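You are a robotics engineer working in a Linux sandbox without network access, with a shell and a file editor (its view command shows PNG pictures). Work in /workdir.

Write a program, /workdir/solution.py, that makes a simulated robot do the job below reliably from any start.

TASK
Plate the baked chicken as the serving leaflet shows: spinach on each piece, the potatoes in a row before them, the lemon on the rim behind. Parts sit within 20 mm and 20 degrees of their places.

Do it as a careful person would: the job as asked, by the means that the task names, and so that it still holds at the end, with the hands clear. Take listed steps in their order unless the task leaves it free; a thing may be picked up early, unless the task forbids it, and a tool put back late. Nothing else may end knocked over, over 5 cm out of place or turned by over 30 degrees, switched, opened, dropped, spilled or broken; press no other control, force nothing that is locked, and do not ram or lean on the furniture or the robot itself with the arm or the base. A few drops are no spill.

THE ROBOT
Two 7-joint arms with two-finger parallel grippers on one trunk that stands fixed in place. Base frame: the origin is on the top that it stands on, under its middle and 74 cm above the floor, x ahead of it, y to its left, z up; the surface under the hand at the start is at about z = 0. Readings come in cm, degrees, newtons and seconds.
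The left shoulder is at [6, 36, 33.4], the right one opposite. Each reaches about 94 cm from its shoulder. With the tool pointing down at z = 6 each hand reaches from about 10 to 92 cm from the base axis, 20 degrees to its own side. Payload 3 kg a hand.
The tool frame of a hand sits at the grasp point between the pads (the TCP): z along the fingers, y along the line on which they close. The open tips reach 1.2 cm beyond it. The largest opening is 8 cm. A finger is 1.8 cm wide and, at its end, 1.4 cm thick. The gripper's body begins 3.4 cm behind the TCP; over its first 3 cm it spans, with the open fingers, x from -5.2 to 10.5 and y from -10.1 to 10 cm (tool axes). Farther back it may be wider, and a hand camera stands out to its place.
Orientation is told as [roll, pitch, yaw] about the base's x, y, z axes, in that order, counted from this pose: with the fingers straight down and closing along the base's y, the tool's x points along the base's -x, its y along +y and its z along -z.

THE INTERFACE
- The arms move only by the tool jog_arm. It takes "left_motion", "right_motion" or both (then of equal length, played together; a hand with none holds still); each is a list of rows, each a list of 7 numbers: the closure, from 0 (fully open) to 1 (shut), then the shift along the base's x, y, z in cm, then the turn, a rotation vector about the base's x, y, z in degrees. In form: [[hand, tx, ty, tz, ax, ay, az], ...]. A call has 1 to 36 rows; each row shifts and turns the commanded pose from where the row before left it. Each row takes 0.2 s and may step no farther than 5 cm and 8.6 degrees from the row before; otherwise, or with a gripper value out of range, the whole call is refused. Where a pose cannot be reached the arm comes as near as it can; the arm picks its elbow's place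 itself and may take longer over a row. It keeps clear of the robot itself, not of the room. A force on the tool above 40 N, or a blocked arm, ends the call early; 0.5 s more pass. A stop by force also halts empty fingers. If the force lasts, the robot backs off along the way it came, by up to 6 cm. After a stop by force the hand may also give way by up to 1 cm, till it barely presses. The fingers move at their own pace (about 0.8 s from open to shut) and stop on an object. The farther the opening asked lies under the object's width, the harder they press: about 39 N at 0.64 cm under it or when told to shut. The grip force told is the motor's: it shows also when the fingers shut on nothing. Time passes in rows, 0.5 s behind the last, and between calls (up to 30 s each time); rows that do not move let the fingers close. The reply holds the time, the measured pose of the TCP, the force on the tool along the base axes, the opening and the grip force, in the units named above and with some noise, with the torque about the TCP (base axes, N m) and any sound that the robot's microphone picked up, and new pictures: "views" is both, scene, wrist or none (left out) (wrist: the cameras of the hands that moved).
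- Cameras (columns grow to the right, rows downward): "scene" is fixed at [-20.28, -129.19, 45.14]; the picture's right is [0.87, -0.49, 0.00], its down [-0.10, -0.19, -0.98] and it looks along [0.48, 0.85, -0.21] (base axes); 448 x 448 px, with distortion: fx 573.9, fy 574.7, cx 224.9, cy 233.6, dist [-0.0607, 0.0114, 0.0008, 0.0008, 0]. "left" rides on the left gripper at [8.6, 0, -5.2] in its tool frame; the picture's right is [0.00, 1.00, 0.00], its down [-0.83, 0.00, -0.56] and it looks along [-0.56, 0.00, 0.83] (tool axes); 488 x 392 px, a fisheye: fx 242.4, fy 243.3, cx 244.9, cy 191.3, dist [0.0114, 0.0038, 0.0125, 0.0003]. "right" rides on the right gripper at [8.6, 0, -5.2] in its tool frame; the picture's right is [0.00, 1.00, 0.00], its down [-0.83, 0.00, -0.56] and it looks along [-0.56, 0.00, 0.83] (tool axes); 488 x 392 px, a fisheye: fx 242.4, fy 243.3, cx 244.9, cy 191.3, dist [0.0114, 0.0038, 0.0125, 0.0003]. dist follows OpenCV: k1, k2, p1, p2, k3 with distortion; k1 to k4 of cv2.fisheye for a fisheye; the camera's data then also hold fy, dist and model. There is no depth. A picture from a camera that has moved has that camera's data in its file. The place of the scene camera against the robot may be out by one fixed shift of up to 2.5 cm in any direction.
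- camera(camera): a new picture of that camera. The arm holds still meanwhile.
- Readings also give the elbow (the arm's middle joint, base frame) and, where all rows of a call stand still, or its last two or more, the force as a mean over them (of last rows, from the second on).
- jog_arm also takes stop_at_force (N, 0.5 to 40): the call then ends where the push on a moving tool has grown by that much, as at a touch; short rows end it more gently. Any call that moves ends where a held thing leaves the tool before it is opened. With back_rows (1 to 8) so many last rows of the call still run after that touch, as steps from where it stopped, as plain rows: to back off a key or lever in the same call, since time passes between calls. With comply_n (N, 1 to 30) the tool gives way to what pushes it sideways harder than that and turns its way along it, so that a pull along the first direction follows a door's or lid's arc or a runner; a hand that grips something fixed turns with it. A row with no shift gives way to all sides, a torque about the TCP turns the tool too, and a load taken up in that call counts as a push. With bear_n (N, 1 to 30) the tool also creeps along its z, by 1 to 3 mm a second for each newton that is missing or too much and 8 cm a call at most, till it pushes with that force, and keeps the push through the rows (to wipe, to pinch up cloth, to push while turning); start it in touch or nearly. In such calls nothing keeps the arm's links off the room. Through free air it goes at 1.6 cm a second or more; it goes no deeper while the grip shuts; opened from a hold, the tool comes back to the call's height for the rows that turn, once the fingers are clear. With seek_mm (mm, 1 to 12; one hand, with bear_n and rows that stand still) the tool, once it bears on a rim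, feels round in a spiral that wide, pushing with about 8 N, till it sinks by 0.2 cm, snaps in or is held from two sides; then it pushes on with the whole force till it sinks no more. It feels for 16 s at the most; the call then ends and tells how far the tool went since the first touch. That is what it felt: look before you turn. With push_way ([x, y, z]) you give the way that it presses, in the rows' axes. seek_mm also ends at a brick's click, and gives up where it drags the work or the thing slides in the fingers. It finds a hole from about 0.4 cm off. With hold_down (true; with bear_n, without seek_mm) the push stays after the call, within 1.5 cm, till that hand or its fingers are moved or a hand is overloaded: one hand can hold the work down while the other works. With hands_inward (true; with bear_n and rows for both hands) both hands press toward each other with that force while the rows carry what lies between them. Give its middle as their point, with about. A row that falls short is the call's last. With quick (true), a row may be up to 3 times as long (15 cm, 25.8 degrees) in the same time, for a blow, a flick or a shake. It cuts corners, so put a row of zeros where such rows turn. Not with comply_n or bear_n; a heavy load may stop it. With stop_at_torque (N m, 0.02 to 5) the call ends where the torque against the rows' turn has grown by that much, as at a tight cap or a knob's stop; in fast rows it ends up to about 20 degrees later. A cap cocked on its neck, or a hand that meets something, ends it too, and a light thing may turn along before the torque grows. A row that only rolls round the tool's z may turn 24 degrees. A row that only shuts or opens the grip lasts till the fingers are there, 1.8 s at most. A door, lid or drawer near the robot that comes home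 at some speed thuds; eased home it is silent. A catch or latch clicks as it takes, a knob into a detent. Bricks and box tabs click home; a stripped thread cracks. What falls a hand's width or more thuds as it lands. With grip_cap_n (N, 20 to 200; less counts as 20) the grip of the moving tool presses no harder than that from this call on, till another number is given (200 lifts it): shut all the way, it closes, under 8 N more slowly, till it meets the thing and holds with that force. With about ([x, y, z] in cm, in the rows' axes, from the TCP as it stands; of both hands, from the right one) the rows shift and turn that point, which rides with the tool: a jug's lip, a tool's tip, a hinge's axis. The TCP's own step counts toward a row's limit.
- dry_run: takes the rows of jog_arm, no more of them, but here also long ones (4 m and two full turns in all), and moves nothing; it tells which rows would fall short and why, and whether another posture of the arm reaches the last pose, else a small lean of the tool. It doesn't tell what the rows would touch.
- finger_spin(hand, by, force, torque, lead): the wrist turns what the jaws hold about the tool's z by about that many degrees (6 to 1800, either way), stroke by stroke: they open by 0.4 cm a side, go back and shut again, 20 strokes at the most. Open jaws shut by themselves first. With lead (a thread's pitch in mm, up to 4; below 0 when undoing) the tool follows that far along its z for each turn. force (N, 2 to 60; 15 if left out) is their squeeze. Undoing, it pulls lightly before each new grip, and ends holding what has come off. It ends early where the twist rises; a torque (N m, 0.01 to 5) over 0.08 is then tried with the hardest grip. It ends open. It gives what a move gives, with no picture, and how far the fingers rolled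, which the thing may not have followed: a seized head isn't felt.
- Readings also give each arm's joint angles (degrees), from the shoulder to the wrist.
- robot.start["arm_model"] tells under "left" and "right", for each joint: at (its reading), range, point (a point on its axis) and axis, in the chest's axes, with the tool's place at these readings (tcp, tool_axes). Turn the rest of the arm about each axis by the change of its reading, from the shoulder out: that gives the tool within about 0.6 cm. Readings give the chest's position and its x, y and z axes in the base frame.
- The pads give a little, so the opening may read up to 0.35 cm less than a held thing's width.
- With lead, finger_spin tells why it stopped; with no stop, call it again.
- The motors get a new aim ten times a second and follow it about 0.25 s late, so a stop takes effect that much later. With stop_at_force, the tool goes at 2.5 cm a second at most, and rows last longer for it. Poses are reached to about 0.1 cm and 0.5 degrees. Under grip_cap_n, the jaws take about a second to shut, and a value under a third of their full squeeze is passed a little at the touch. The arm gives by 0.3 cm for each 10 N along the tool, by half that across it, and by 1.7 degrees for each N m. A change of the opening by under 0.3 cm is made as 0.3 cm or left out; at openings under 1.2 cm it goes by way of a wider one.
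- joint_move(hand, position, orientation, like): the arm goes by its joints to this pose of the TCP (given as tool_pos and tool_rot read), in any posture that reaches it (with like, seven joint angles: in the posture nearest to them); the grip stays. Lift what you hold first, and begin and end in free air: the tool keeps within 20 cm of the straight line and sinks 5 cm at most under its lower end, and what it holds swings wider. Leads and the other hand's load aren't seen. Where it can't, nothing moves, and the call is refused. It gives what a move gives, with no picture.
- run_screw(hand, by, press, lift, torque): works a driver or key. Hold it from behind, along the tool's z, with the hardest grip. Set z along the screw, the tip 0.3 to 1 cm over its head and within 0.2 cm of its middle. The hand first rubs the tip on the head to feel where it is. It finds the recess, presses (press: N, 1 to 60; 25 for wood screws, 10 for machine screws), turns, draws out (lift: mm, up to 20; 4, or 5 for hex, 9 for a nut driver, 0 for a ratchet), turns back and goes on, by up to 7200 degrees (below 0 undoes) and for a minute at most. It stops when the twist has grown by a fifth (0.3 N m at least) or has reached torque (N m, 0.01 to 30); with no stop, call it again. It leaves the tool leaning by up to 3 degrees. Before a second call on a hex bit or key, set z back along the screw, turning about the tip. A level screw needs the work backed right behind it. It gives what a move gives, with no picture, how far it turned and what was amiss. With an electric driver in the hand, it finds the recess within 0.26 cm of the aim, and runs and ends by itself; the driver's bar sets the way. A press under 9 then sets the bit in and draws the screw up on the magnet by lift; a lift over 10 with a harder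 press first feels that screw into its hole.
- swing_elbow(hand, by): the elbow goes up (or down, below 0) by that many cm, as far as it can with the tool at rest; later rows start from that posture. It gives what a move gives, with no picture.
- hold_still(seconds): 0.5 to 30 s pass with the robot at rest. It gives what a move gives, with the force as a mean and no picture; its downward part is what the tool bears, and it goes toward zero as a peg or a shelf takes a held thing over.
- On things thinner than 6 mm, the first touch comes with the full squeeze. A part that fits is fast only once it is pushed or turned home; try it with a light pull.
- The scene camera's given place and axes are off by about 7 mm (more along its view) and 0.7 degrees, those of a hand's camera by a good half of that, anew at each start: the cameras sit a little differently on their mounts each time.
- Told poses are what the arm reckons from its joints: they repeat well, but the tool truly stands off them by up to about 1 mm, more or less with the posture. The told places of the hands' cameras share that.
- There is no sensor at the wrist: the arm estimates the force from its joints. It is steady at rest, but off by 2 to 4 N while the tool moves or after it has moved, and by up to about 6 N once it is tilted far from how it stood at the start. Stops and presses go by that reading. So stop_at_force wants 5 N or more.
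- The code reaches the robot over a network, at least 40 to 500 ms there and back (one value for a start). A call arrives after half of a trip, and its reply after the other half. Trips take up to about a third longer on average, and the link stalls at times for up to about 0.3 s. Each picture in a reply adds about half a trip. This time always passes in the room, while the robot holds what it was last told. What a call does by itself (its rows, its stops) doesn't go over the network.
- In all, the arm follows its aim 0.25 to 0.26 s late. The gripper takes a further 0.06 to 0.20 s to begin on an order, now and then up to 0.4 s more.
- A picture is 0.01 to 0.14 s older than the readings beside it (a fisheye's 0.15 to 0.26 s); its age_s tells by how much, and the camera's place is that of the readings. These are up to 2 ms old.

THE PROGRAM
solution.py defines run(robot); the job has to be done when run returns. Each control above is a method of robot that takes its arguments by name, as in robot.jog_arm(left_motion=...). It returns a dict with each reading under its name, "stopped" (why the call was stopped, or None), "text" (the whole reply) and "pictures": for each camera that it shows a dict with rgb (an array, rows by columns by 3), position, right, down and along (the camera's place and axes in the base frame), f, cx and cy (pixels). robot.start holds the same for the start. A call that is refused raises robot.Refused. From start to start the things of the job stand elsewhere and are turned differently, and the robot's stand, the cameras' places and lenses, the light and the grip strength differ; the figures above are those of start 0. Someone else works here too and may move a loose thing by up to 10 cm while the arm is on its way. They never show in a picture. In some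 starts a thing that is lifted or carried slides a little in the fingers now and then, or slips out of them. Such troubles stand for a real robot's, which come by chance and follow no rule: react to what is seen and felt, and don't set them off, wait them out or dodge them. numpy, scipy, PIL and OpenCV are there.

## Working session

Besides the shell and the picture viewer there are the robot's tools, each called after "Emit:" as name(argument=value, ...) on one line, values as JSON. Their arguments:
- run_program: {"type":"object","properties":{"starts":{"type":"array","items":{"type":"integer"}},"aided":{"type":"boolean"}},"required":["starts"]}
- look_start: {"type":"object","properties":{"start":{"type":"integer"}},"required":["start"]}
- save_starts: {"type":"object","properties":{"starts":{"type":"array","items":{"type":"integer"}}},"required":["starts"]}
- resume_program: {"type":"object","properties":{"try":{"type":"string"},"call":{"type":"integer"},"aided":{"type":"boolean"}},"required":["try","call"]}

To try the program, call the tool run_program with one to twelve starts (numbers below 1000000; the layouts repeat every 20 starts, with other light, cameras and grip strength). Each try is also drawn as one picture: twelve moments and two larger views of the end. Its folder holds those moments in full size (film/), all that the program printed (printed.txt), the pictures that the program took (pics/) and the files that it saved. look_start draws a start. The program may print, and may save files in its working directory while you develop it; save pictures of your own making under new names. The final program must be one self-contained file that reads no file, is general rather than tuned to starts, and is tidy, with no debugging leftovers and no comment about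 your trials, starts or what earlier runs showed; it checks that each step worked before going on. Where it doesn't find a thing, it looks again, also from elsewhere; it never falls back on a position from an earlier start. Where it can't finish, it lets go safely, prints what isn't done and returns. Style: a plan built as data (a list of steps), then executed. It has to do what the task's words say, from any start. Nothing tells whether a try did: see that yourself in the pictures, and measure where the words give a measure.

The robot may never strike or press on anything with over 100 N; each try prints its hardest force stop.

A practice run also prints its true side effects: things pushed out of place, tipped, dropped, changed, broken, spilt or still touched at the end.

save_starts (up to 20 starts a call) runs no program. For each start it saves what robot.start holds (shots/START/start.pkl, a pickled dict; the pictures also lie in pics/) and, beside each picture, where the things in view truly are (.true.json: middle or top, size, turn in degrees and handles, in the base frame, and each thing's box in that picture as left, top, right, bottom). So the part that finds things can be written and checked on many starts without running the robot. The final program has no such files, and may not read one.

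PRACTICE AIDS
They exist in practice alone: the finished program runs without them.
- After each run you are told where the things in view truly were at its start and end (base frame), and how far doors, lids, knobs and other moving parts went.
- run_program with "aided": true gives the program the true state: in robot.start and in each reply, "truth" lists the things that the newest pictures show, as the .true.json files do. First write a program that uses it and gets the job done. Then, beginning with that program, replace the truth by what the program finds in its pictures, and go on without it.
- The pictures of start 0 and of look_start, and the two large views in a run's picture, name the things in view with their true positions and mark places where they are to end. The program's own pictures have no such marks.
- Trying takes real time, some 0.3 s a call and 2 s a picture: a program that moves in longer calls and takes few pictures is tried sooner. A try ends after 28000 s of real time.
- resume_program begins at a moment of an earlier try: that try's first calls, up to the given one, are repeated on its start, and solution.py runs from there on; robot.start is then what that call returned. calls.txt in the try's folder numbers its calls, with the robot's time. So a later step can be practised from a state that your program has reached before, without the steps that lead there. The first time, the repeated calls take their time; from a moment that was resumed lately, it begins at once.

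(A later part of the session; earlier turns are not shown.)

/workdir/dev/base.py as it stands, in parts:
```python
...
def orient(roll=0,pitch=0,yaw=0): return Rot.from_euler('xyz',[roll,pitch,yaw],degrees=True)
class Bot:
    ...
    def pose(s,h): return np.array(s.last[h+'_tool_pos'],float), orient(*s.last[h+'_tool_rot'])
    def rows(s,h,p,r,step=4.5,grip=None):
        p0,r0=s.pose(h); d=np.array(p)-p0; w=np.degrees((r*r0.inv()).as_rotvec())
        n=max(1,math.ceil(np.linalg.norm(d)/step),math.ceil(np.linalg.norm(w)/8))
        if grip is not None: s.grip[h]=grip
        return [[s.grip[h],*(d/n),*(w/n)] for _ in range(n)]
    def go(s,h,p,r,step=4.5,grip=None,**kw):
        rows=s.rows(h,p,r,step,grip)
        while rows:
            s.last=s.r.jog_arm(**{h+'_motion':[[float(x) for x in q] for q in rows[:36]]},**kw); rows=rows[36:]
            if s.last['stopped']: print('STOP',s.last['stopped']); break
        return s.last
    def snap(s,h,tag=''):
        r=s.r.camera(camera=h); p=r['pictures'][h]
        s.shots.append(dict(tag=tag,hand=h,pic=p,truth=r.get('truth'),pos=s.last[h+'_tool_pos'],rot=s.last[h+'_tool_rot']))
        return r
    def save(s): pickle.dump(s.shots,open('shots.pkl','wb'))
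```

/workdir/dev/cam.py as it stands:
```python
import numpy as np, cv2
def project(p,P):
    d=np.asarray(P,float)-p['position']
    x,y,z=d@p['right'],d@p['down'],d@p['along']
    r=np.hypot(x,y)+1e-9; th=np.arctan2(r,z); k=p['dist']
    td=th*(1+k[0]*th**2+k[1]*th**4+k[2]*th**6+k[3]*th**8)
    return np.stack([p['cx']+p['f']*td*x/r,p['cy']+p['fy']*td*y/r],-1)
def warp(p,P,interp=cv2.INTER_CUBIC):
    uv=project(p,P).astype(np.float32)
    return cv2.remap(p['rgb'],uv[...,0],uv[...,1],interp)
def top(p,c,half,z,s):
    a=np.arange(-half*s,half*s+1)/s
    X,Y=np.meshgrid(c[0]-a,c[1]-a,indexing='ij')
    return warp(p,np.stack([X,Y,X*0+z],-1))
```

View /workdir/dev/v.png

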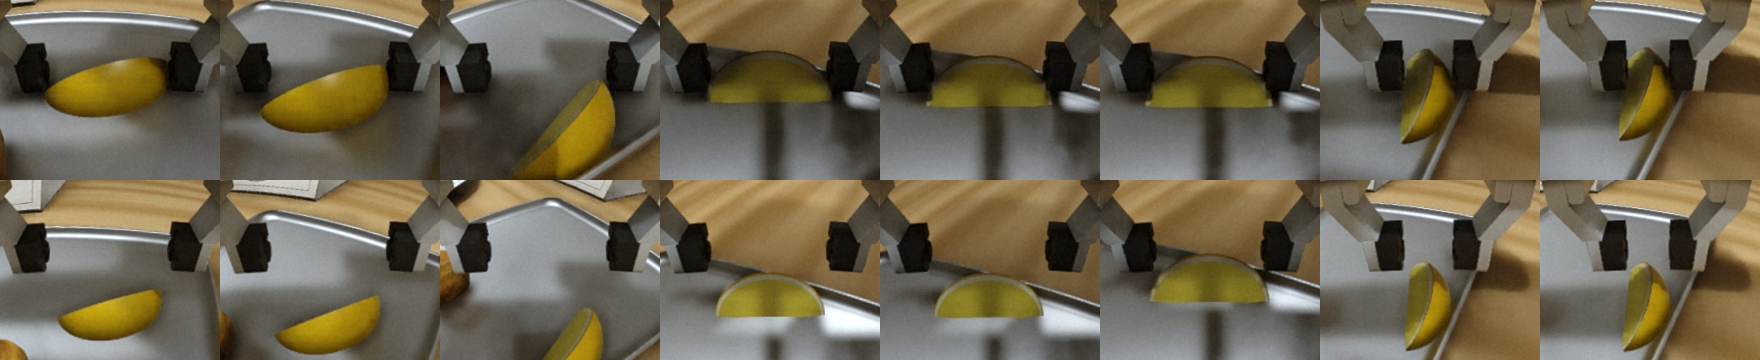

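```bash
cd /workdir && cat > dev/lem.py <<'EOF'
H='right'
def ask(b,w,n=6,dz=0.02,**kw):
    b.grip[H]=float(np.clip(1-w/8,0,1))
    b.last=b.r.jog_arm(**{H+'_motion':[[b.grip[H],0,0,dz*(-1)**i,0,0,0] for i in range(n)]},**kw)
    return '%.2f/%.0f/z%.2f/%.0f'%(b.last[H+'_opening'],b.last[H+'_grip_force'],b.last[H+'_tool_pos'][2],b.last[H+'_contact_force'][2])
def axes(t):
    a=np.radians(t['yaw']); return np.array([np.cos(a),np.sin(a)]),np.array([-np.sin(a),np.cos(a)])
def lemon(b,tag='pre'):
    b.T=b.snap(H,tag)['truth']; L=[t for t in b.T if 'lemon' in t['name']]
    return L[0] if L else None
def near(y,m=180,c=0): return (y-c+m/2)%m-m/2+c
def recentre(b,goal,yaw):
    for k in range(3):
        b.go(H,[*goal,12],orient(),grip=.5); t=lemon(b); c=np.array(t['centre'][:2]); e,u=axes(t)
        d=near(yaw-t['yaw'],360)
        if np.hypot(*(c-goal))<1.5 and abs(d)<25: return t
        d=np.clip(d,-90,90); y=near(t['yaw'],180,-d/2); c=c+.25*u
        b.go(H,[*c,5],orient(0,0,y)); b.go(H,[*c,2.45],orient(0,0,y),step=1); ask(b,1.55)
        b.go(H,[*goal,2.45],orient(0,0,y+d),step=.8); ask(b,3.5); b.go(H,[*goal,6],orient(0,0,y+d))
    b.go(H,[*goal,12],orient()); return lemon(b)
def trial(b,goal,dy,z,off,w0,ws,tilt=0,side=0,bear=0,yaw=None,along=0,hold=3):
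    t=recentre(b,goal,(-90 if dy>45 else 0) if yaw is None else yaw); e,u=axes(t); c=np.array(t['centre'][:2])+off*u+along*e
    r=Rot.from_rotvec(-np.radians(tilt)*np.array([*e,0]))*Rot.from_rotvec(np.radians(side)*np.array([*u,0]))*orient(0,0,near(t['yaw']+dy))
    b.go(H,[*c,5],r,grip=1-w0/8,grip_cap_n=20); b.go(H,[*c,z+1],r); b.go(H,[*c,z],r,step=.25,stop_at_force=7)
    z=b.last[H+'_tool_pos'][2]; kw={}
    if bear: kw=dict(bear_n=bear); ask(b,w0,5,0,**kw)
    out=[(w,ask(b,w,6,0 if bear else .02,**kw)) for w in ws]
    b.snap(H,'held'); b.go(H,[*c,z+2.5],r,step=.5); ok=not b.last['stopped']; b.last=b.r.hold_still(seconds=hold); q=lemon(b,'lift')
    print('T dy',dy,'z %.2f'%z,'off',off,'tilt',tilt,side,'bear',bear,out,'-> %.2f/%.0f'%(b.last[H+'_opening'],b.last[H+'_grip_force']),q and (round(q['centre'][2],1),near(q['yaw']-t['yaw'],360),q['tilt']),'HELD' if q and q['centre'][2]>2.5 else '')
    if b.last[H+'_grip_force']>.5: b.go(H,[*c,z+.2],r,step=.5,stop_at_force=6)
    ask(b,w0); b.go(H,[*c,8],r)
def setup(b):
    b.go('left',[42,32,32],orient()); b.go(H,[42,-30,32],orient()); T=b.snap(H,'a')['truth']
    pl=np.array([t for t in T if 'plate' in t['name']][0]['centre'][:2])
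    t=max([t for t in T if 'potato' in t['name']],key=lambda t:t['centre'][0]); c=t['centre'][:2]; r=orient(0,0,near(t['yaw'],90))
    b.go(H,[*c,8],r,grip=.45,grip_cap_n=20); b.go(H,[*c,2.4],r,step=2); ask(b,2.9); b.go(H,[*c,8],r); b.go(H,[*pl,8],r); b.go(H,[*pl,2.7],r,step=2); ask(b,4.4); b.go(H,[*pl,12],r)
    return np.array([t for t in T if 'tray' in t['name']][0]['centre'][:2])+[3.5,0]
EOF
cat dev/base.py dev/lem.py > solution.py; cat >> solution.py <<'EOF'
def run(robot):
    b=Bot(robot); g=setup(b)
    try:
        trial(b,g,0,1.5,0,3.6,(2.2,),bear=10)
        trial(b,g,0,1.5,0,3.6,(1.9,),bear=25)
        trial(b,g,0,1.5,0,3.6,(0,),bear=15)
        trial(b,g,0,1.7,.1,3.0,(2.0,1.6),tilt=7)
        trial(b,g,0,1.7,.2,2.6,(0,),tilt=13)
        trial(b,g,90,1.5,-1.2,6.8,(5.8,),bear=10)
        trial(b,g,90,1.5,-1.1,6.8,(5.6,),bear=20)
        trial(b,g,90,1.8,-1.0,6.8,(5.7,))
        trial(b,g,90,2.0,-.85,6.8,(5.5,))
        trial(b,g,90,2.0,-.3,6.8,(5.5,))
        trial(b,g,90,1.8,-.5,6.8,(0,))
        trial(b,g,90,1.7,-.8,6.8,(5.7,),tilt=-25)
        trial(b,g,90,1.7,-.4,6.8,(5.7,),tilt=25)
    finally: b.save()
EOF
cat > dev/showlem.sh <<'EOF'
d=$(ls -d runs/*_start* | tail -1); grep -v STOP $d/printed.txt | cut -c1-170 | head -${1:-0}; python3 -c "
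import pickle,cv2,numpy as np
S=pickle.load(open('$d/shots.pkl','rb'))
L=[s['pic']['rgb'][::-1,::-1,::-1][50:190,144:344] for s in S if s['tag']=='held']
M=[s['pic']['rgb'][::-1,::-1,::-1][50:190,144:344] for s in S if s['tag']=='lift']
T=[np.vstack(x) for x in zip(L,M)]
while len(T)%7: T.append(T[0]*0)
cv2.imwrite('dev/v.png',np.vstack([np.hstack(T[i:i+7]) for i in range(0,len(T),7)]))
"
EOF
sed -i "s/if s.last\['stopped'\]: print('STOP',s.last\['stopped'\]); break/if s.last['stopped']: break/" dev/base.py solution.py
```

```text
(no output)
```

Emit:
run_program(starts=[8], aided=true)

```text
start 8: the program ran to its end; ended at 368 s after 225 calls; force stops 4, the hardest at 43 N; side effects: none; picture: runs/010_start8/film.png
truly, at the start (base frame, cm): flowered serving plate middle [34.2, -0.6, 1.1], turned -91.0 degrees; baked chicken piece middle [32.3, 30.7, 1.7], turned -7.0 degrees; creamed spinach clump middle [43.5, 30.5, 1.3], turned -90.0 degrees; baked chicken piece middle [32.3, 22.3, 1.7], turned 7.0 degrees; creamed spinach clump middle [47.9, 19.6, 1.3], turned 112.0 degrees; roast potato middle [30.5, -24.2, 1.7], turned -90.0 degrees; roast potato middle [31.2, -31.4, 1.7], turned 133.0 degrees; roast potato middle [36.3, -26.0, 1.7], turned 12.0 degrees; lemon wedge middle [41.3, -30.2, 1.3], turned 98.0 degrees; steel tray middle [37.5, -27.7, 0.6], turned -90.0 degrees; serving leaflet middle [63.1, -0.3, 13.3], turned -89.0 degrees; small foil-lined pan middle [37.3, 26.5, 1.8], turned -90.0 degrees
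truly, at the end (base frame, cm): flowered serving plate middle [34.2, -0.6, 1.1], turned -91.0 degrees; baked chicken piece middle [32.3, 30.7, 1.7], turned -7.0 degrees; creamed spinach clump middle [43.5, 30.5, 1.3], turned -90.0 degrees; baked chicken piece middle [32.3, 22.3, 1.7], turned 7.0 degrees; creamed spinach clump middle [47.9, 19.6, 1.3], turned 112.0 degrees; roast potato middle [30.4, -24.2, 1.7], turned -90.0 degrees; roast potato middle [31.1, -31.4, 1.7], turned 133.0 degrees; roast potato middle [34.1, -0.7, 1.9], turned 11.0 degrees; lemon wedge middle [39.7, -28.5, 1.3], turned -107.0 degrees; steel tray middle [37.4, -27.8, 0.6], turned -90.0 degrees; small foil-lined pan middle [37.3, 26.5, 1.8], turned -90.0 degrees; serving leaflet middle [63.1, -0.3, 13.3], turned -89.0 degrees
T dy 0 z 1.63 off 0 tilt 0 0 bear 10 [(2.2, '2.32/3/z1.62/11')] -> 2.30/3 (3.5, 0.0, 0) HELD
T dy 0 z 1.64 off 0 tilt 0 0 bear 25 [(1.9, '2.99/1/z1.64/1')] -> 1.94/0 (1.3, 0.0, 0) 
T dy 0 z 1.63 off 0 tilt 0 0 bear 15 [(0, '2.14/19/z1.62/16')] -> 2.11/19 (3.4, 0.0, 0) HELD
T dy 0 z 1.97 off 0.1 tilt 7 0 bear 0 [(2.0, '1.98/0/z1.97/0'), (1.6, '1.78/8/z2.00/0')] -> 1.57/0 (1.3, 0.0, 0) 
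T dy 0 z 2.23 off 0.2 tilt 13 0 bear 0 [(0, '1.06/18/z2.54/9')] -> 0.79/19 (1.3, -1.0, 2) 
T dy 90 z 1.65 off -1.2 tilt 0 0 bear 10 [(5.8, '5.71/1/z1.64/7')] -> 5.69/0 (1.3, -26.0, 1) 
T dy 90 z 1.65 off -1.1 tilt 0 0 bear 20 [(5.6, '5.60/0/z1.60/21')] -> 5.56/0 (1.3, -34.0, 1) 
T dy 90 z 1.84 off -1.0 tilt 0 0 bear 0 [(5.7, '5.78/3/z1.89/2')] -> 5.65/0 (1.3, 0.0, 1) 
T dy 90 z 1.96 off -0.85 tilt 0 0 bear 0 [(5.5, '5.60/4/z2.07/4')] -> 5.47/0 (1.3, 1.0, 1) 
T dy 90 z 2.06 off -0.3 tilt 0 0 bear 0 [(5.5, '5.54/4/z2.11/4')] -> 5.38/0 (1.3, 0.0, 1) 
T dy 90 z 1.83 off -0.5 tilt 0 0 bear 0 [(0, '5.06/17/z2.33/17')] -> 0.00/13 (1.3, 0.0, 1) 
T dy 90 z 2.96 off -0.8 tilt -25 0 bear 0 [(5.7, '5.74/0/z2.95/0')] -> 5.74/0 (1.3, 0.0, 1) 
T dy 90 z 1.88 off -0.4 tilt 25 0 bear 0 [(5.7, '5.76/0/z1.88/0')] -> 5.76/0 (1.3, -7.0, 1)
```

```bash
cd /workdir && bash dev/showlem.sh 3
```

```text
T dy 0 z 1.63 off 0 tilt 0 0 bear 10 [(2.2, '2.32/3/z1.62/11')] -> 2.30/3 (3.5, 0.0, 0) HELD
T dy 0 z 1.64 off 0 tilt 0 0 bear 25 [(1.9, '2.99/1/z1.64/1')] -> 1.94/0 (1.3, 0.0, 0) 
T dy 0 z 1.63 off 0 tilt 0 0 bear 15 [(0, '2.14/19/z1.62/16')] -> 2.11/19 (3.4, 0.0, 0) HELD
```

View /workdir/dev/v.png

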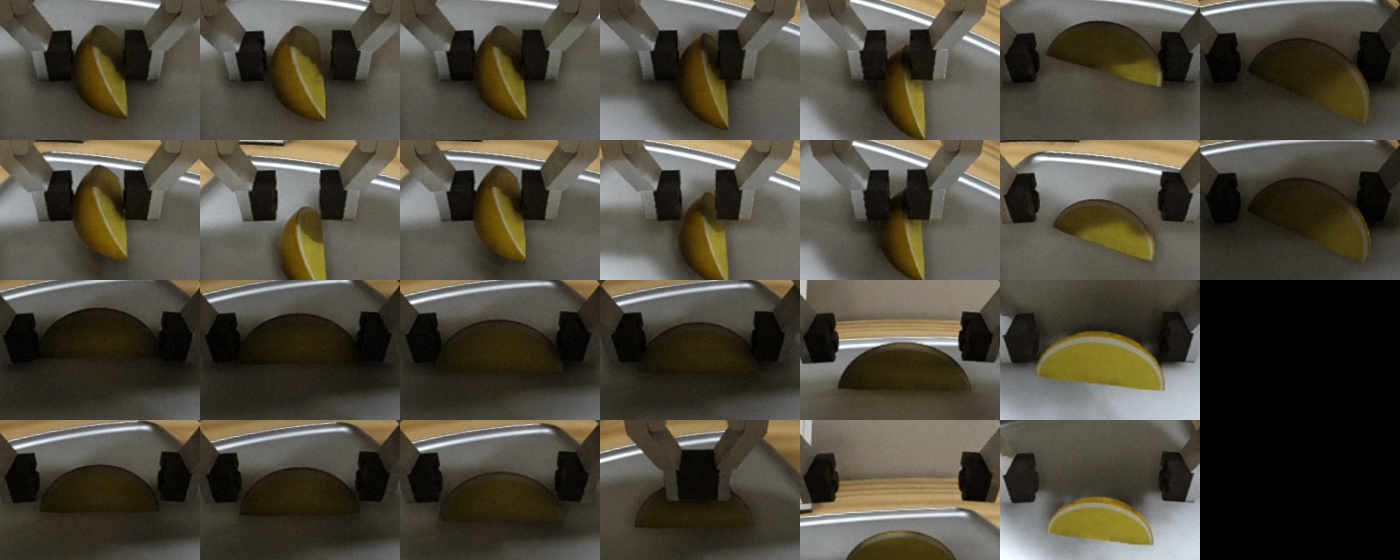

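```bash
cd /workdir && cat dev/base.py dev/lem.py > solution.py; cat >> solution.py <<'EOF'
def find(b,name,c):
    T=b.snap(H,'pre')['truth']; t=min([t for t in T if name in t['name']],key=lambda t:np.hypot(*(np.array(t['centre'][:2])-c)))
    pan=[q['centre'] for q in T if 'pan' in q['name']]
    print('  ',name,t['centre'],t['yaw'],t['tilt'],'pan',pan); return t
def drag(b,name,c,top,d,bear,off=(0,0)):
    b.go(H,[c[0]+2,c[1],10],orient(),grip=.4); t=find(b,name,c); c=np.array(t['centre'][:2])+off
    b.go(H,[*c,top+2.2],orient(),grip=1); b.go(H,[*c,top+.5],orient(),step=.15,stop_at_force=5); print('touch',b.last[H+'_tool_pos'][2]-1.2)
    b.last=b.r.jog_arm(**{H+'_motion':[[1,0,0,0,0,0,0]]*4+[[1,d[0]/10,d[1]/10,0,0,0,0]]*10},bear_n=bear); print('end',b.last[H+'_tool_pos'],b.last[H+'_contact_force'],b.last['stopped'])
    p=b.last[H+'_tool_pos']; b.go(H,[*p[:2],6],orient()); b.go(H,[p[0]+2,p[1],10],orient(),grip=.4); return find(b,name,c+d)
def widths(b,t,zs,w0,yaw):
    c=t['centre'][:2]; r=orient(0,0,yaw)
    b.go(H,[*c,7],r,grip=1-(w0+1.2)/8)
    for z,w in zs:
        b.go(H,[*c,z],r,step=.5,stop_at_force=6); out=[]
        while w>1:
            out.append(ask(b,w)); w-=.31
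            if b.last[H+'_grip_force']>2: break
        print('  z',z,out[-2:]); ask(b,w0+1.2)
    b.go(H,[*c,8],r)
def run(robot):
    global H
    b=Bot(robot); H='left'
    b.go('left',[42,22,32],orient()); b.go('right',[42,-35,32],orient())
    b.go(H,[42,22,22],orient(0,20,0),grip_cap_n=20); b.snap(H,'pan')
    t=drag(b,'spinach',np.array([47.7,14]),2.1,np.array([-2,2]),4)
    widths(b,t,[(3.1,3.4),(2.8,3.6),(2.4,3.7),(2.0,3.7)],3.6,0)
    t=drag(b,'chicken',np.array([30.2,28.9]),3.0,np.array([2,-3]),7)
    widths(b,t,[(3.9,3.4),(3.4,4.3),(2.9,4.6),(2.4,4.7)],4.6,near(t['yaw']))
    b.go(H,[42,22,20],orient()); b.go(H,[42,45,30],orient())
    H='right'; b.go(H,[42,-33,20],orient(0,20,0)); b.snap(H,'tray')
    b.go(H,[42,-7,22],orient(0,10,0)); b.snap(H,'leaf');b.go(H,[42,-20,12],orient(0,0,0)); b.snap(H,'leaf2');b.go(H,[42,-20,30],orient(0,0,0)); b.snap(H,'leaf3')
    b.save()
EOF
```

```text
(no output)
```

Emit:
run_program(starts=[19], aided=true)

```text
start 19: the program ran to its end; ended at 147 s after 94 calls; force stops 1, the hardest at 45 N; side effects: none; picture: runs/011_start19/film.png
truly, at the start (base frame, cm): flowered serving plate middle [35.5, -6.8, 1.1], turned -99.0 degrees; baked chicken piece middle [30.2, 28.9, 1.7], turned 174.0 degrees; creamed spinach clump middle [45.6, 27.3, 1.3], turned -81.0 degrees; creamed spinach clump middle [47.7, 14.0, 1.3], turned 149.0 degrees; roast potato middle [31.1, -27.7, 1.7], turned -96.0 degrees; roast potato middle [32.8, -36.5, 1.7], turned -50.0 degrees; roast potato middle [37.3, -30.0, 1.7], turned -10.0 degrees; lemon wedge middle [44.8, -28.0, 1.3], turned 45.0 degrees; serving leaflet middle [62.3, -7.0, 13.3], turned -90.0 degrees; small foil-lined pan middle [37.3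, 21.5, 1.8], turned -90.0 degrees; steel tray middle [37.3, -33.0, 0.6], turned -90.0 degrees
truly, at the end (base frame, cm): flowered serving plate middle [35.5, -6.8, 1.1], turned -99.0 degrees; baked chicken piece middle [32.4, 26.3, 1.7], turned 174.0 degrees; creamed spinach clump middle [45.6, 27.4, 1.3], turned -81.0 degrees; baked chicken piece middle [32.3, 17.5, 1.7], turned 6.0 degrees; creamed spinach clump middle [47.1, 14.6, 1.3], turned 149.0 degrees; roast potato middle [31.1, -27.7, 1.7], turned -96.0 degrees; roast potato middle [32.8, -36.5, 1.7], turned -50.0 degrees; roast potato middle [37.3, -30.0, 1.7], turned -10.0 degrees; lemon wedge middle [44.8, -28.0, 1.3], turned 45.0 degrees; serving leaflet middle [62.3, -7.0, 13.3], turned -90.0 degrees; steel tray middle [37.3, -33.0, 0.6], turned -90.0 degrees; small foil-lined pan middle [37.3, 21.7, 1.8], turned -90.0 degrees
   spinach [47.7, 14.0, 1.3] 149.0 0 pan [[37.3, 21.5, 1.8]]
touch 3.45
end [45.88, 15.93, 3.25] [-0.4, -1.2, 3.8] None
   spinach [47.1, 15.0, 1.3] 150.0 0 pan [[37.1, 22.0, 1.8]]
  z 3.1 ['1.55/0/z4.72/-1', '1.25/0/z4.72/-1']
  z 2.8 ['1.39/0/z4.73/0', '1.09/0/z4.73/0']
  z 2.4 ['1.49/0/z4.72/-1', '1.19/0/z4.72/-1']
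  z 2.0 ['1.52/0/z4.72/-0', '1.22/0/z4.72/-0']
   chicken [30.3, 29.1, 1.7] 174.0 0 pan [[37.3, 21.7, 1.8]]
touch 3.01
end [32.41, 26.26, 4.17] [-1.9, 3.3, 7.4] None
   chicken [32.3, 26.3, 1.7] 174.0 0 pan [[37.3, 21.7, 1.8]]
  z 3.9 ['3.46/1/z4.02/3', '3.17/3/z4.06/6']
  z 3.4 ['4.36/2/z3.38/1', '4.19/8/z3.37/1']
  z 2.9 ['4.59/0/z2.97/0', '4.46/5/z2.90/1']
  z 2.4 ['4.39/1/z2.46/1', '4.39/9/z2.46/0']
```

```bash
cd /workdir && d=$(ls -d runs/*_start19 | tail -1); python3 -c "
import pickle,cv2,numpy as np,sys
sys.path.insert(0,'dev')
from cam import *
S={s['tag']:s for s in pickle.load(open('$d/shots.pkl','rb'))}
def grid(im,half,s):
    im=im.copy()
    for k in range(-half,half+1):
        p=(half+k)*s; c=(255,0,0) if k%5==0 else (0,0,255)
        cv2.line(im,(p,half*s-4),(p,half*s+4),c,1); cv2.line(im,(half*s-4,p),(half*s+4,p),c,1)
    return im
L=[grid(top(S['pan']['pic'],(37.3,21.5),15,z,20),15,20) for z in (0.4,3.5)]+[grid(top(S['tray']['pic'],(37.3,-33),15,1.0,20),15,20)]
cv2.imwrite('dev/v.png',np.hstack(L)[:,:,::-1])
"
```

```text
(no output)
```

View /workdir/dev/v.png

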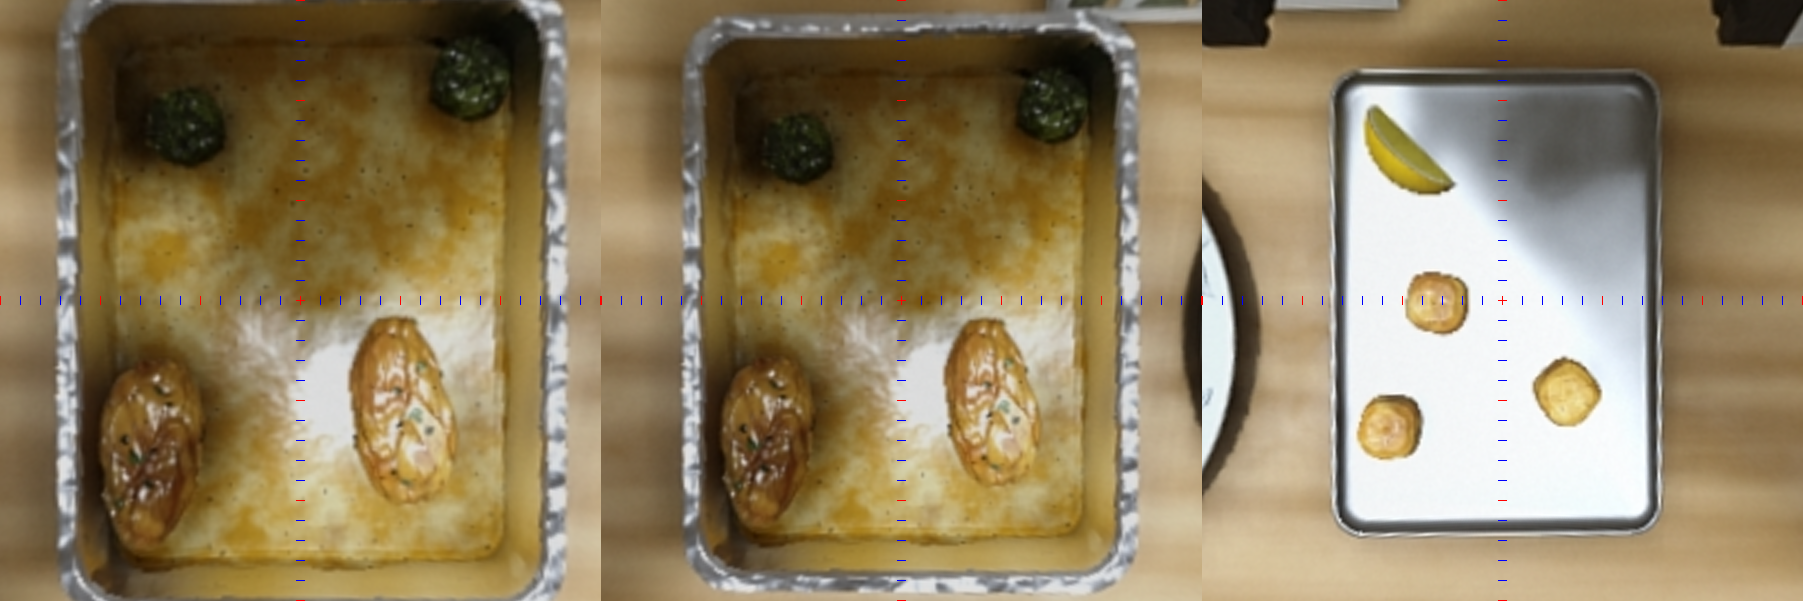

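```bash
cd /workdir && cat dev/base.py > solution.py; cat >> solution.py <<'EOF'
def lean(h,xy):
    v=np.array(xy)-[6,36 if h=='left' else -36]; d=np.hypot(*v); v/=d
    a=max(31-d,0)/.38-max(d-78,0)/.33
    return Rot.from_rotvec(np.radians(a)*np.array([-v[1],v[0],0]))
def path_rows(b,h,poses):
    p0,r0=b.pose(h); rows=[]
    for p,r in poses:
        w=np.degrees((r*r0.inv()).as_rotvec())
        rows.append([0.,*map(float,np.array(p)-p0),*map(float,w)]); p0,r0=np.array(p,float),r
    return rows
def test(b,h,pts):
    s=1 if h=='left' else -1
    for x,y in pts:
        out=[]
        for yaw in (45*s,0,-45*s,-90*s,-135*s,-180*s):
            r=lean(h,(x,y))*orient(0,0,yaw)
            t=b.r.dry_run(**{h+'_motion':path_rows(b,h,[([40,10*s,14],orient(0,0,yaw/2)),([x,y,9],r),([x,y,2.7],r),([x,y,7],r),([34,0,7],orient(0,0,yaw))])})['text']
            out.append('ok' if 'every' in t else ('arm' if 'other arm' in t else 'body' if 'body' in t else t.split('(')[1][:22])+t.split('short by')[1][:4])
        print(h,x,y,out)
def run(robot):
    b=Bot(robot)
    for h,s in (('left',1),('right',-1)):
        p,r=b.pose(h); b.go(h,[p[0],p[1],38],orient()); b.go(h,[42,s*30,30],orient())
    test(b,'left',[(32.3,40.7),(31,36),(33,25)])
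    for park,yaw in (([42,-64,48],-38),([36,-52,62],-28),([-14,-72,42],-119)):
        b.go('right',[42,-55,42],orient(0,0,-28))
        if park[0]<0: b.go('right',[10,-76,42],orient(0,0,-85))
        b.go('right',park,orient(0,0,yaw)); print('park',b.last['right_tool_pos'],b.last['right_joint angles'])
        test(b,'left',[(23.5,-34.6),(22.7,-28.6),(28.1,-40.5),(27.3,-35.7),(32.3,-40.7)])
EOF
```

```text
(no output)
```

Emit:
run_program(starts=[2], aided=true)

```text
start 2: the program crashed; ended at 6 s after 10 calls; force stops 0; side effects: none; picture: runs/012_start2/film.png
truly, at the start (base frame, cm): flowered serving plate middle [30.5, 1.8, 1.1], turned -89.0 degrees; baked chicken piece middle [27.3, 35.7, 1.7], turned -7.0 degrees; creamed spinach clump middle [36.6, 39.3, 1.3], turned -50.0 degrees; baked chicken piece middle [27.3, 27.3, 1.7], turned 7.0 degrees; creamed spinach clump middle [40.0, 24.3, 1.3], turned 106.0 degrees; roast potato middle [24.3, -21.7, 1.7], turned -84.0 degrees; roast potato middle [26.3, -30.1, 1.7], turned -144.0 degrees; roast potato middle [31.0, -20.6, 1.7], turned 169.0 degrees; lemon wedge middle [40.7, -20.1, 1.3], turned 112.0 degrees; serving leaflet middle [57.3, 3.0, 13.3], turned -90.0 degrees; small foil-lined pan middle [32.3, 31.5, 1.8], turned -90.0 degrees; steel tray middle [31.7, -24.4, 0.6], turned -84.0 degrees
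truly, at the end (base frame, cm): flowered serving plate middle [30.5, 1.8, 1.1], turned -89.0 degrees; baked chicken piece middle [27.3, 35.7, 1.7], turned -7.0 degrees; creamed spinach clump middle [36.6, 39.3, 1.3], turned -50.0 degrees; baked chicken piece middle [27.3, 27.3, 1.7], turned 7.0 degrees; creamed spinach clump middle [40.0, 24.3, 1.3], turned 106.0 degrees; roast potato middle [24.3, -21.7, 1.7], turned -84.0 degrees; roast potato middle [26.3, -30.1, 1.7], turned -144.0 degrees; roast potato middle [31.0, -20.6, 1.7], turned 169.0 degrees; lemon wedge middle [40.7, -20.1, 1.3], turned 112.0 degrees; small foil-lined pan middle [32.3, 31.5, 1.8], turned -90.0 degrees; steel tray middle [31.7, -24.4, 0.6], turned -84.0 degrees; serving leaflet middle [57.3, 3.0, 13.3], turned -90.0 degrees
left 32.3 40.7 ['ok', 'ok', 'ok', 'ok', 'ok', 'ok']
Traceback (most recent call last):
  File "solution.py", line 49, in run
    test(b,'left',[(32.3,40.7),(31,36),(33,25)])
    ~~~~^^^^^^^^^^^^^^^^^^^^^^^^^^^^^^^^^^^^^^^^
  File "solution.py", line 41, in test
    r=lean(h,(x,y))*orient(0,0,yaw)
      ~~~~^^^^^^^^^
  File "solution.py", line 27, in lean
    v=np.array(xy)-[6,36 if h=='left' else -36]; d=np.hypot(*v); v/=d
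                                                                 ^^^^
numpy._core._exceptions._UFuncOutputCastingError: Cannot cast ufunc 'divide' output from dtype('float64') to dtype('int64') with casting rule 'same_kind'
```

```bash
cd /workdir && sed -i 's/v=np.array(xy)-\[6,36/v=np.array(xy,float)-[6,36/' solution.py && grep -n "np.array(xy" solution.py
```

```text
27:    v=np.array(xy,float)-[6,36 if h=='left' else -36]; d=np.hypot(*v); v/=d
```

Emit:
run_program(starts=[2], aided=true)

```text
start 2: the program ran to its end; ended at 29 s after 119 calls; force stops 0; side effects: none; picture: runs/013_start2/film.png
truly, at the start (base frame, cm): flowered serving plate middle [30.5, 1.8, 1.1], turned -89.0 degrees; baked chicken piece middle [27.3, 35.7, 1.7], turned -7.0 degrees; creamed spinach clump middle [36.6, 39.3, 1.3], turned -50.0 degrees; baked chicken piece middle [27.3, 27.3, 1.7], turned 7.0 degrees; creamed spinach clump middle [40.0, 24.3, 1.3], turned 106.0 degrees; roast potato middle [24.3, -21.7, 1.7], turned -84.0 degrees; roast potato middle [26.3, -30.1, 1.7], turned -144.0 degrees; roast potato middle [31.0, -20.6, 1.7], turned 169.0 degrees; lemon wedge middle [40.7, -20.1, 1.3], turned 112.0 degrees; serving leaflet middle [57.3, 3.0, 13.3], turned -90.0 degrees; small foil-lined pan middle [32.3, 31.5, 1.8], turned -90.0 degrees; steel tray middle [31.7, -24.4, 0.6], turned -84.0 degrees
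truly, at the end (base frame, cm): flowered serving plate middle [30.5, 1.8, 1.1], turned -89.0 degrees; baked chicken piece middle [27.3, 35.7, 1.7], turned -7.0 degrees; creamed spinach clump middle [36.6, 39.3, 1.3], turned -50.0 degrees; baked chicken piece middle [27.3, 27.3, 1.7], turned 7.0 degrees; creamed spinach clump middle [40.0, 24.3, 1.3], turned 106.0 degrees; roast potato middle [24.3, -21.7, 1.7], turned -84.0 degrees; roast potato middle [31.0, -20.6, 1.7], turned 169.0 degrees; lemon wedge middle [40.7, -20.1, 1.3], turned 112.0 degrees; small foil-lined pan middle [32.3, 31.5, 1.8], turned -90.0 degrees; serving leaflet middle [57.3, 3.0, 13.3], turned -90.0 degrees
left 32.3 40.7 ['ok', 'ok', 'ok', 'ok', 'ok', 'ok']
left 31 36 ['ok', 'ok', 'ok', 'ok', 'ok', 'ok']
left 33 25 ['ok', 'ok', 'ok', 'ok', 'ok', 'ok']
park [42.03, -64.0, 48.08] [-32.7, -18.8, -4.4, 116.8, -1.3, 82.0, 1.2]
left 23.5 -34.6 ['arm 8.8', 'arm 6.7', 'arm 4.8', 'arm 6.7', 'arm 4.8', 'arm 4.4']
left 22.7 -28.6 ['arm 4.1', 'body 1.6', 'body 2.7', 'body 1.9', 'ok', 'ok']
left 28.1 -40.5 ['arm 9.5', 'arm 4.8', 'arm 3.4', 'arm 3.4', 'arm 3.6', 'arm 3.4']
left 27.3 -35.7 ['arm 7.2', 'arm 3.6', 'arm 2.4', 'arm 2.4', 'arm 2.4', 'arm 2.2']
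left 32.3 -40.7 ['arm 1.2', 'ok', 'ok', 'ok', 'ok', 'ok']
park [36.04, -52.01, 61.94] [-28.6, -31.9, 0.3, 106.7, 0.2, 105.1, -0.2]
left 23.5 -34.6 ['arm 8.8', 'arm 6.4', 'arm 4.8', 'arm 6.4', 'arm 3.6', 'arm 3.3']
left 22.7 -28.6 ['arm 4.1', 'body 1.6', 'body 2.7', 'body 1.9', 'ok', 'ok']
left 28.1 -40.5 ['arm 8.3', 'arm 2.2', 'arm 1.0', 'arm 1.2', 'ok', 'ok']
left 27.3 -35.7 ['arm 7.0', 'arm 2.4', 'arm 1.0', 'arm 1.2', 'arm 1.0', 'arm 1.1']
left 32.3 -40.7 ['ok', 'ok', 'ok', 'ok', 'ok', 'ok']
park [-13.88, -72.07, 41.99] [-74.9, -34.1, -35.8, 131.9, -19.3, 77.4, 17.7]
left 23.5 -34.6 ['arm 7.2', 'arm 5.1', 'arm 3.6', 'arm 5.4', 'arm 3.6', 'arm 5.0']
left 22.7 -28.6 ['body 2.7', 'arm 1.6', 'body 2.7', 'arm 1.9', 'arm 1.5', 'arm 1.5']
left 28.1 -40.5 ['arm 9.5', 'arm 6.0', 'arm 6.0', 'arm 6.0', 'arm 4.7', 'arm 4.7']
left 27.3 -35.7 ['arm 7.0', 'arm 4.8', 'arm 4.8', 'arm 4.8', 'arm 2.4', 'arm 2.2']
left 32.3 -40.7 ['arm 5.9', 'arm 1.0', 'arm 1.2', 'arm 1.2', 'ok', 'ok']
```

```bash
cd /workdir && ls && ls dev runs && cat dev/base.py && cat dev/cam.py && cat dev/kin.py
```

```text
dev
pics
runs
shots
solution.py
start0
dev:
base.py
cam.py
kin.py
leaf.png
lem.py
m_left.png
m_right.png
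m_scene.png
rect.png
showlem.sh
v.png
views.png

runs:
002_start1
003_start0
004_start2
005_start7
006_start0
007_start11
008_start11
009_start8
010_start8
011_start19
012_start2
013_start2
import math, json, pickle
import numpy as np, cv2
from scipy.spatial.transform import Rotation as Rot
R0=np.diag([-1.,1.,-1.])
def orient(roll=0,pitch=0,yaw=0): return Rot.from_euler('xyz',[roll,pitch,yaw],degrees=True)
class Bot:
    def __init__(s,robot):
        s.r=robot; s.last=robot.start; s.grip={'left':0.,'right':0.}; s.shots=[]
    def pose(s,h): return np.array(s.last[h+'_tool_pos'],float), orient(*s.last[h+'_tool_rot'])
    def rows(s,h,p,r,step=4.5,grip=None):
        p0,r0=s.pose(h); d=np.array(p)-p0; w=np.degrees((r*r0.inv()).as_rotvec())
        n=max(1,math.ceil(np.linalg.norm(d)/step),math.ceil(np.linalg.norm(w)/8))
        if grip is not None: s.grip[h]=grip
        return [[s.grip[h],*(d/n),*(w/n)] for _ in range(n)]
    def go(s,h,p,r,step=4.5,grip=None,**kw):
        rows=s.rows(h,p,r,step,grip)
        while rows:
            s.last=s.r.jog_arm(**{h+'_motion':[[float(x) for x in q] for q in rows[:36]]},**kw); rows=rows[36:]
            if s.last['stopped']: break
        return s.last
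    def snap(s,h,tag=''):
        r=s.r.camera(camera=h); p=r['pictures'][h]
        s.shots.append(dict(tag=tag,hand=h,pic=p,truth=r.get('truth'),pos=s.last[h+'_tool_pos'],rot=s.last[h+'_tool_rot']))
        return r
    def save(s): pickle.dump(s.shots,open('shots.pkl','wb'))
import numpy as np, cv2
def project(p,P):
    d=np.asarray(P,float)-p['position']
    x,y,z=d@p['right'],d@p['down'],d@p['along']
    r=np.hypot(x,y)+1e-9; th=np.arctan2(r,z); k=p['dist']
    td=th*(1+k[0]*th**2+k[1]*th**4+k[2]*th**6+k[3]*th**8)
    return np.stack([p['cx']+p['f']*td*x/r,p['cy']+p['fy']*td*y/r],-1)
def warp(p,P,interp=cv2.INTER_CUBIC):
    uv=project(p,P).astype(np.float32)
    return cv2.remap(p['rgb'],uv[...,0],uv[...,1],interp)
def top(p,c,half,z,s):
    a=np.arange(-half*s,half*s+1)/s
    X,Y=np.meshgrid(c[0]-a,c[1]-a,indexing='ij')
    return warp(p,np.stack([X,Y,X*0+z],-1))
import numpy as np
from scipy.spatial.transform import Rotation as Rot
from scipy.optimize import least_squares
R0=np.diag([-1.,1.,-1.])
class Arm:
    def __init__(s,start,h):
        m=start['arm_model'][h]; s.h=h
        s.at=np.array(m['at']); s.rng=np.array(m['range']); o=np.array(start['chest position'])
        s.pt=np.array(m['point'])+o; s.ax=np.array(m['axis']); s.ax/=np.linalg.norm(s.ax,axis=1)[:,None]
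        s.tcp=np.array(m['tcp'])+o; s.R=np.array(m['tool_axes']).T
    def fk(s,q):
        R=np.eye(3); t=np.zeros(3); pts=[]; axs=[]
        Rs=Rot.from_rotvec(s.ax*np.radians(q-s.at)[:,None]).as_matrix()
        for i in range(7):
            pts.append(R@s.pt[i]+t); axs.append(R@s.ax[i])
            t=t+R@(s.pt[i]-Rs[i]@s.pt[i]); R=R@Rs[i]
        return R@s.tcp+t,R@s.R,np.array(pts),np.array(axs)
    def ik(s,p,M,q0,psi=None):
        def f(q):
            t,R,pts,axs=s.fk(q)
            r=[*(t-p),*(30*Rot.from_matrix(R@M.T).as_rotvec())]
            if psi is not None:
                d=pts[6]-pts[5]; b=p-s.pt[0]
                a=np.arctan2(b[0]*d[1]-b[1]*d[0],b[0]*d[0]+b[1]*d[1])
                r.append(10*(a-np.radians(psi)))
            return r
        r=least_squares(f,np.clip(q0,s.rng[:,0]+.1,s.rng[:,1]-.1),bounds=(s.rng[:,0],s.rng[:,1]))
        return r.x,np.linalg.norm(r.fun)
```

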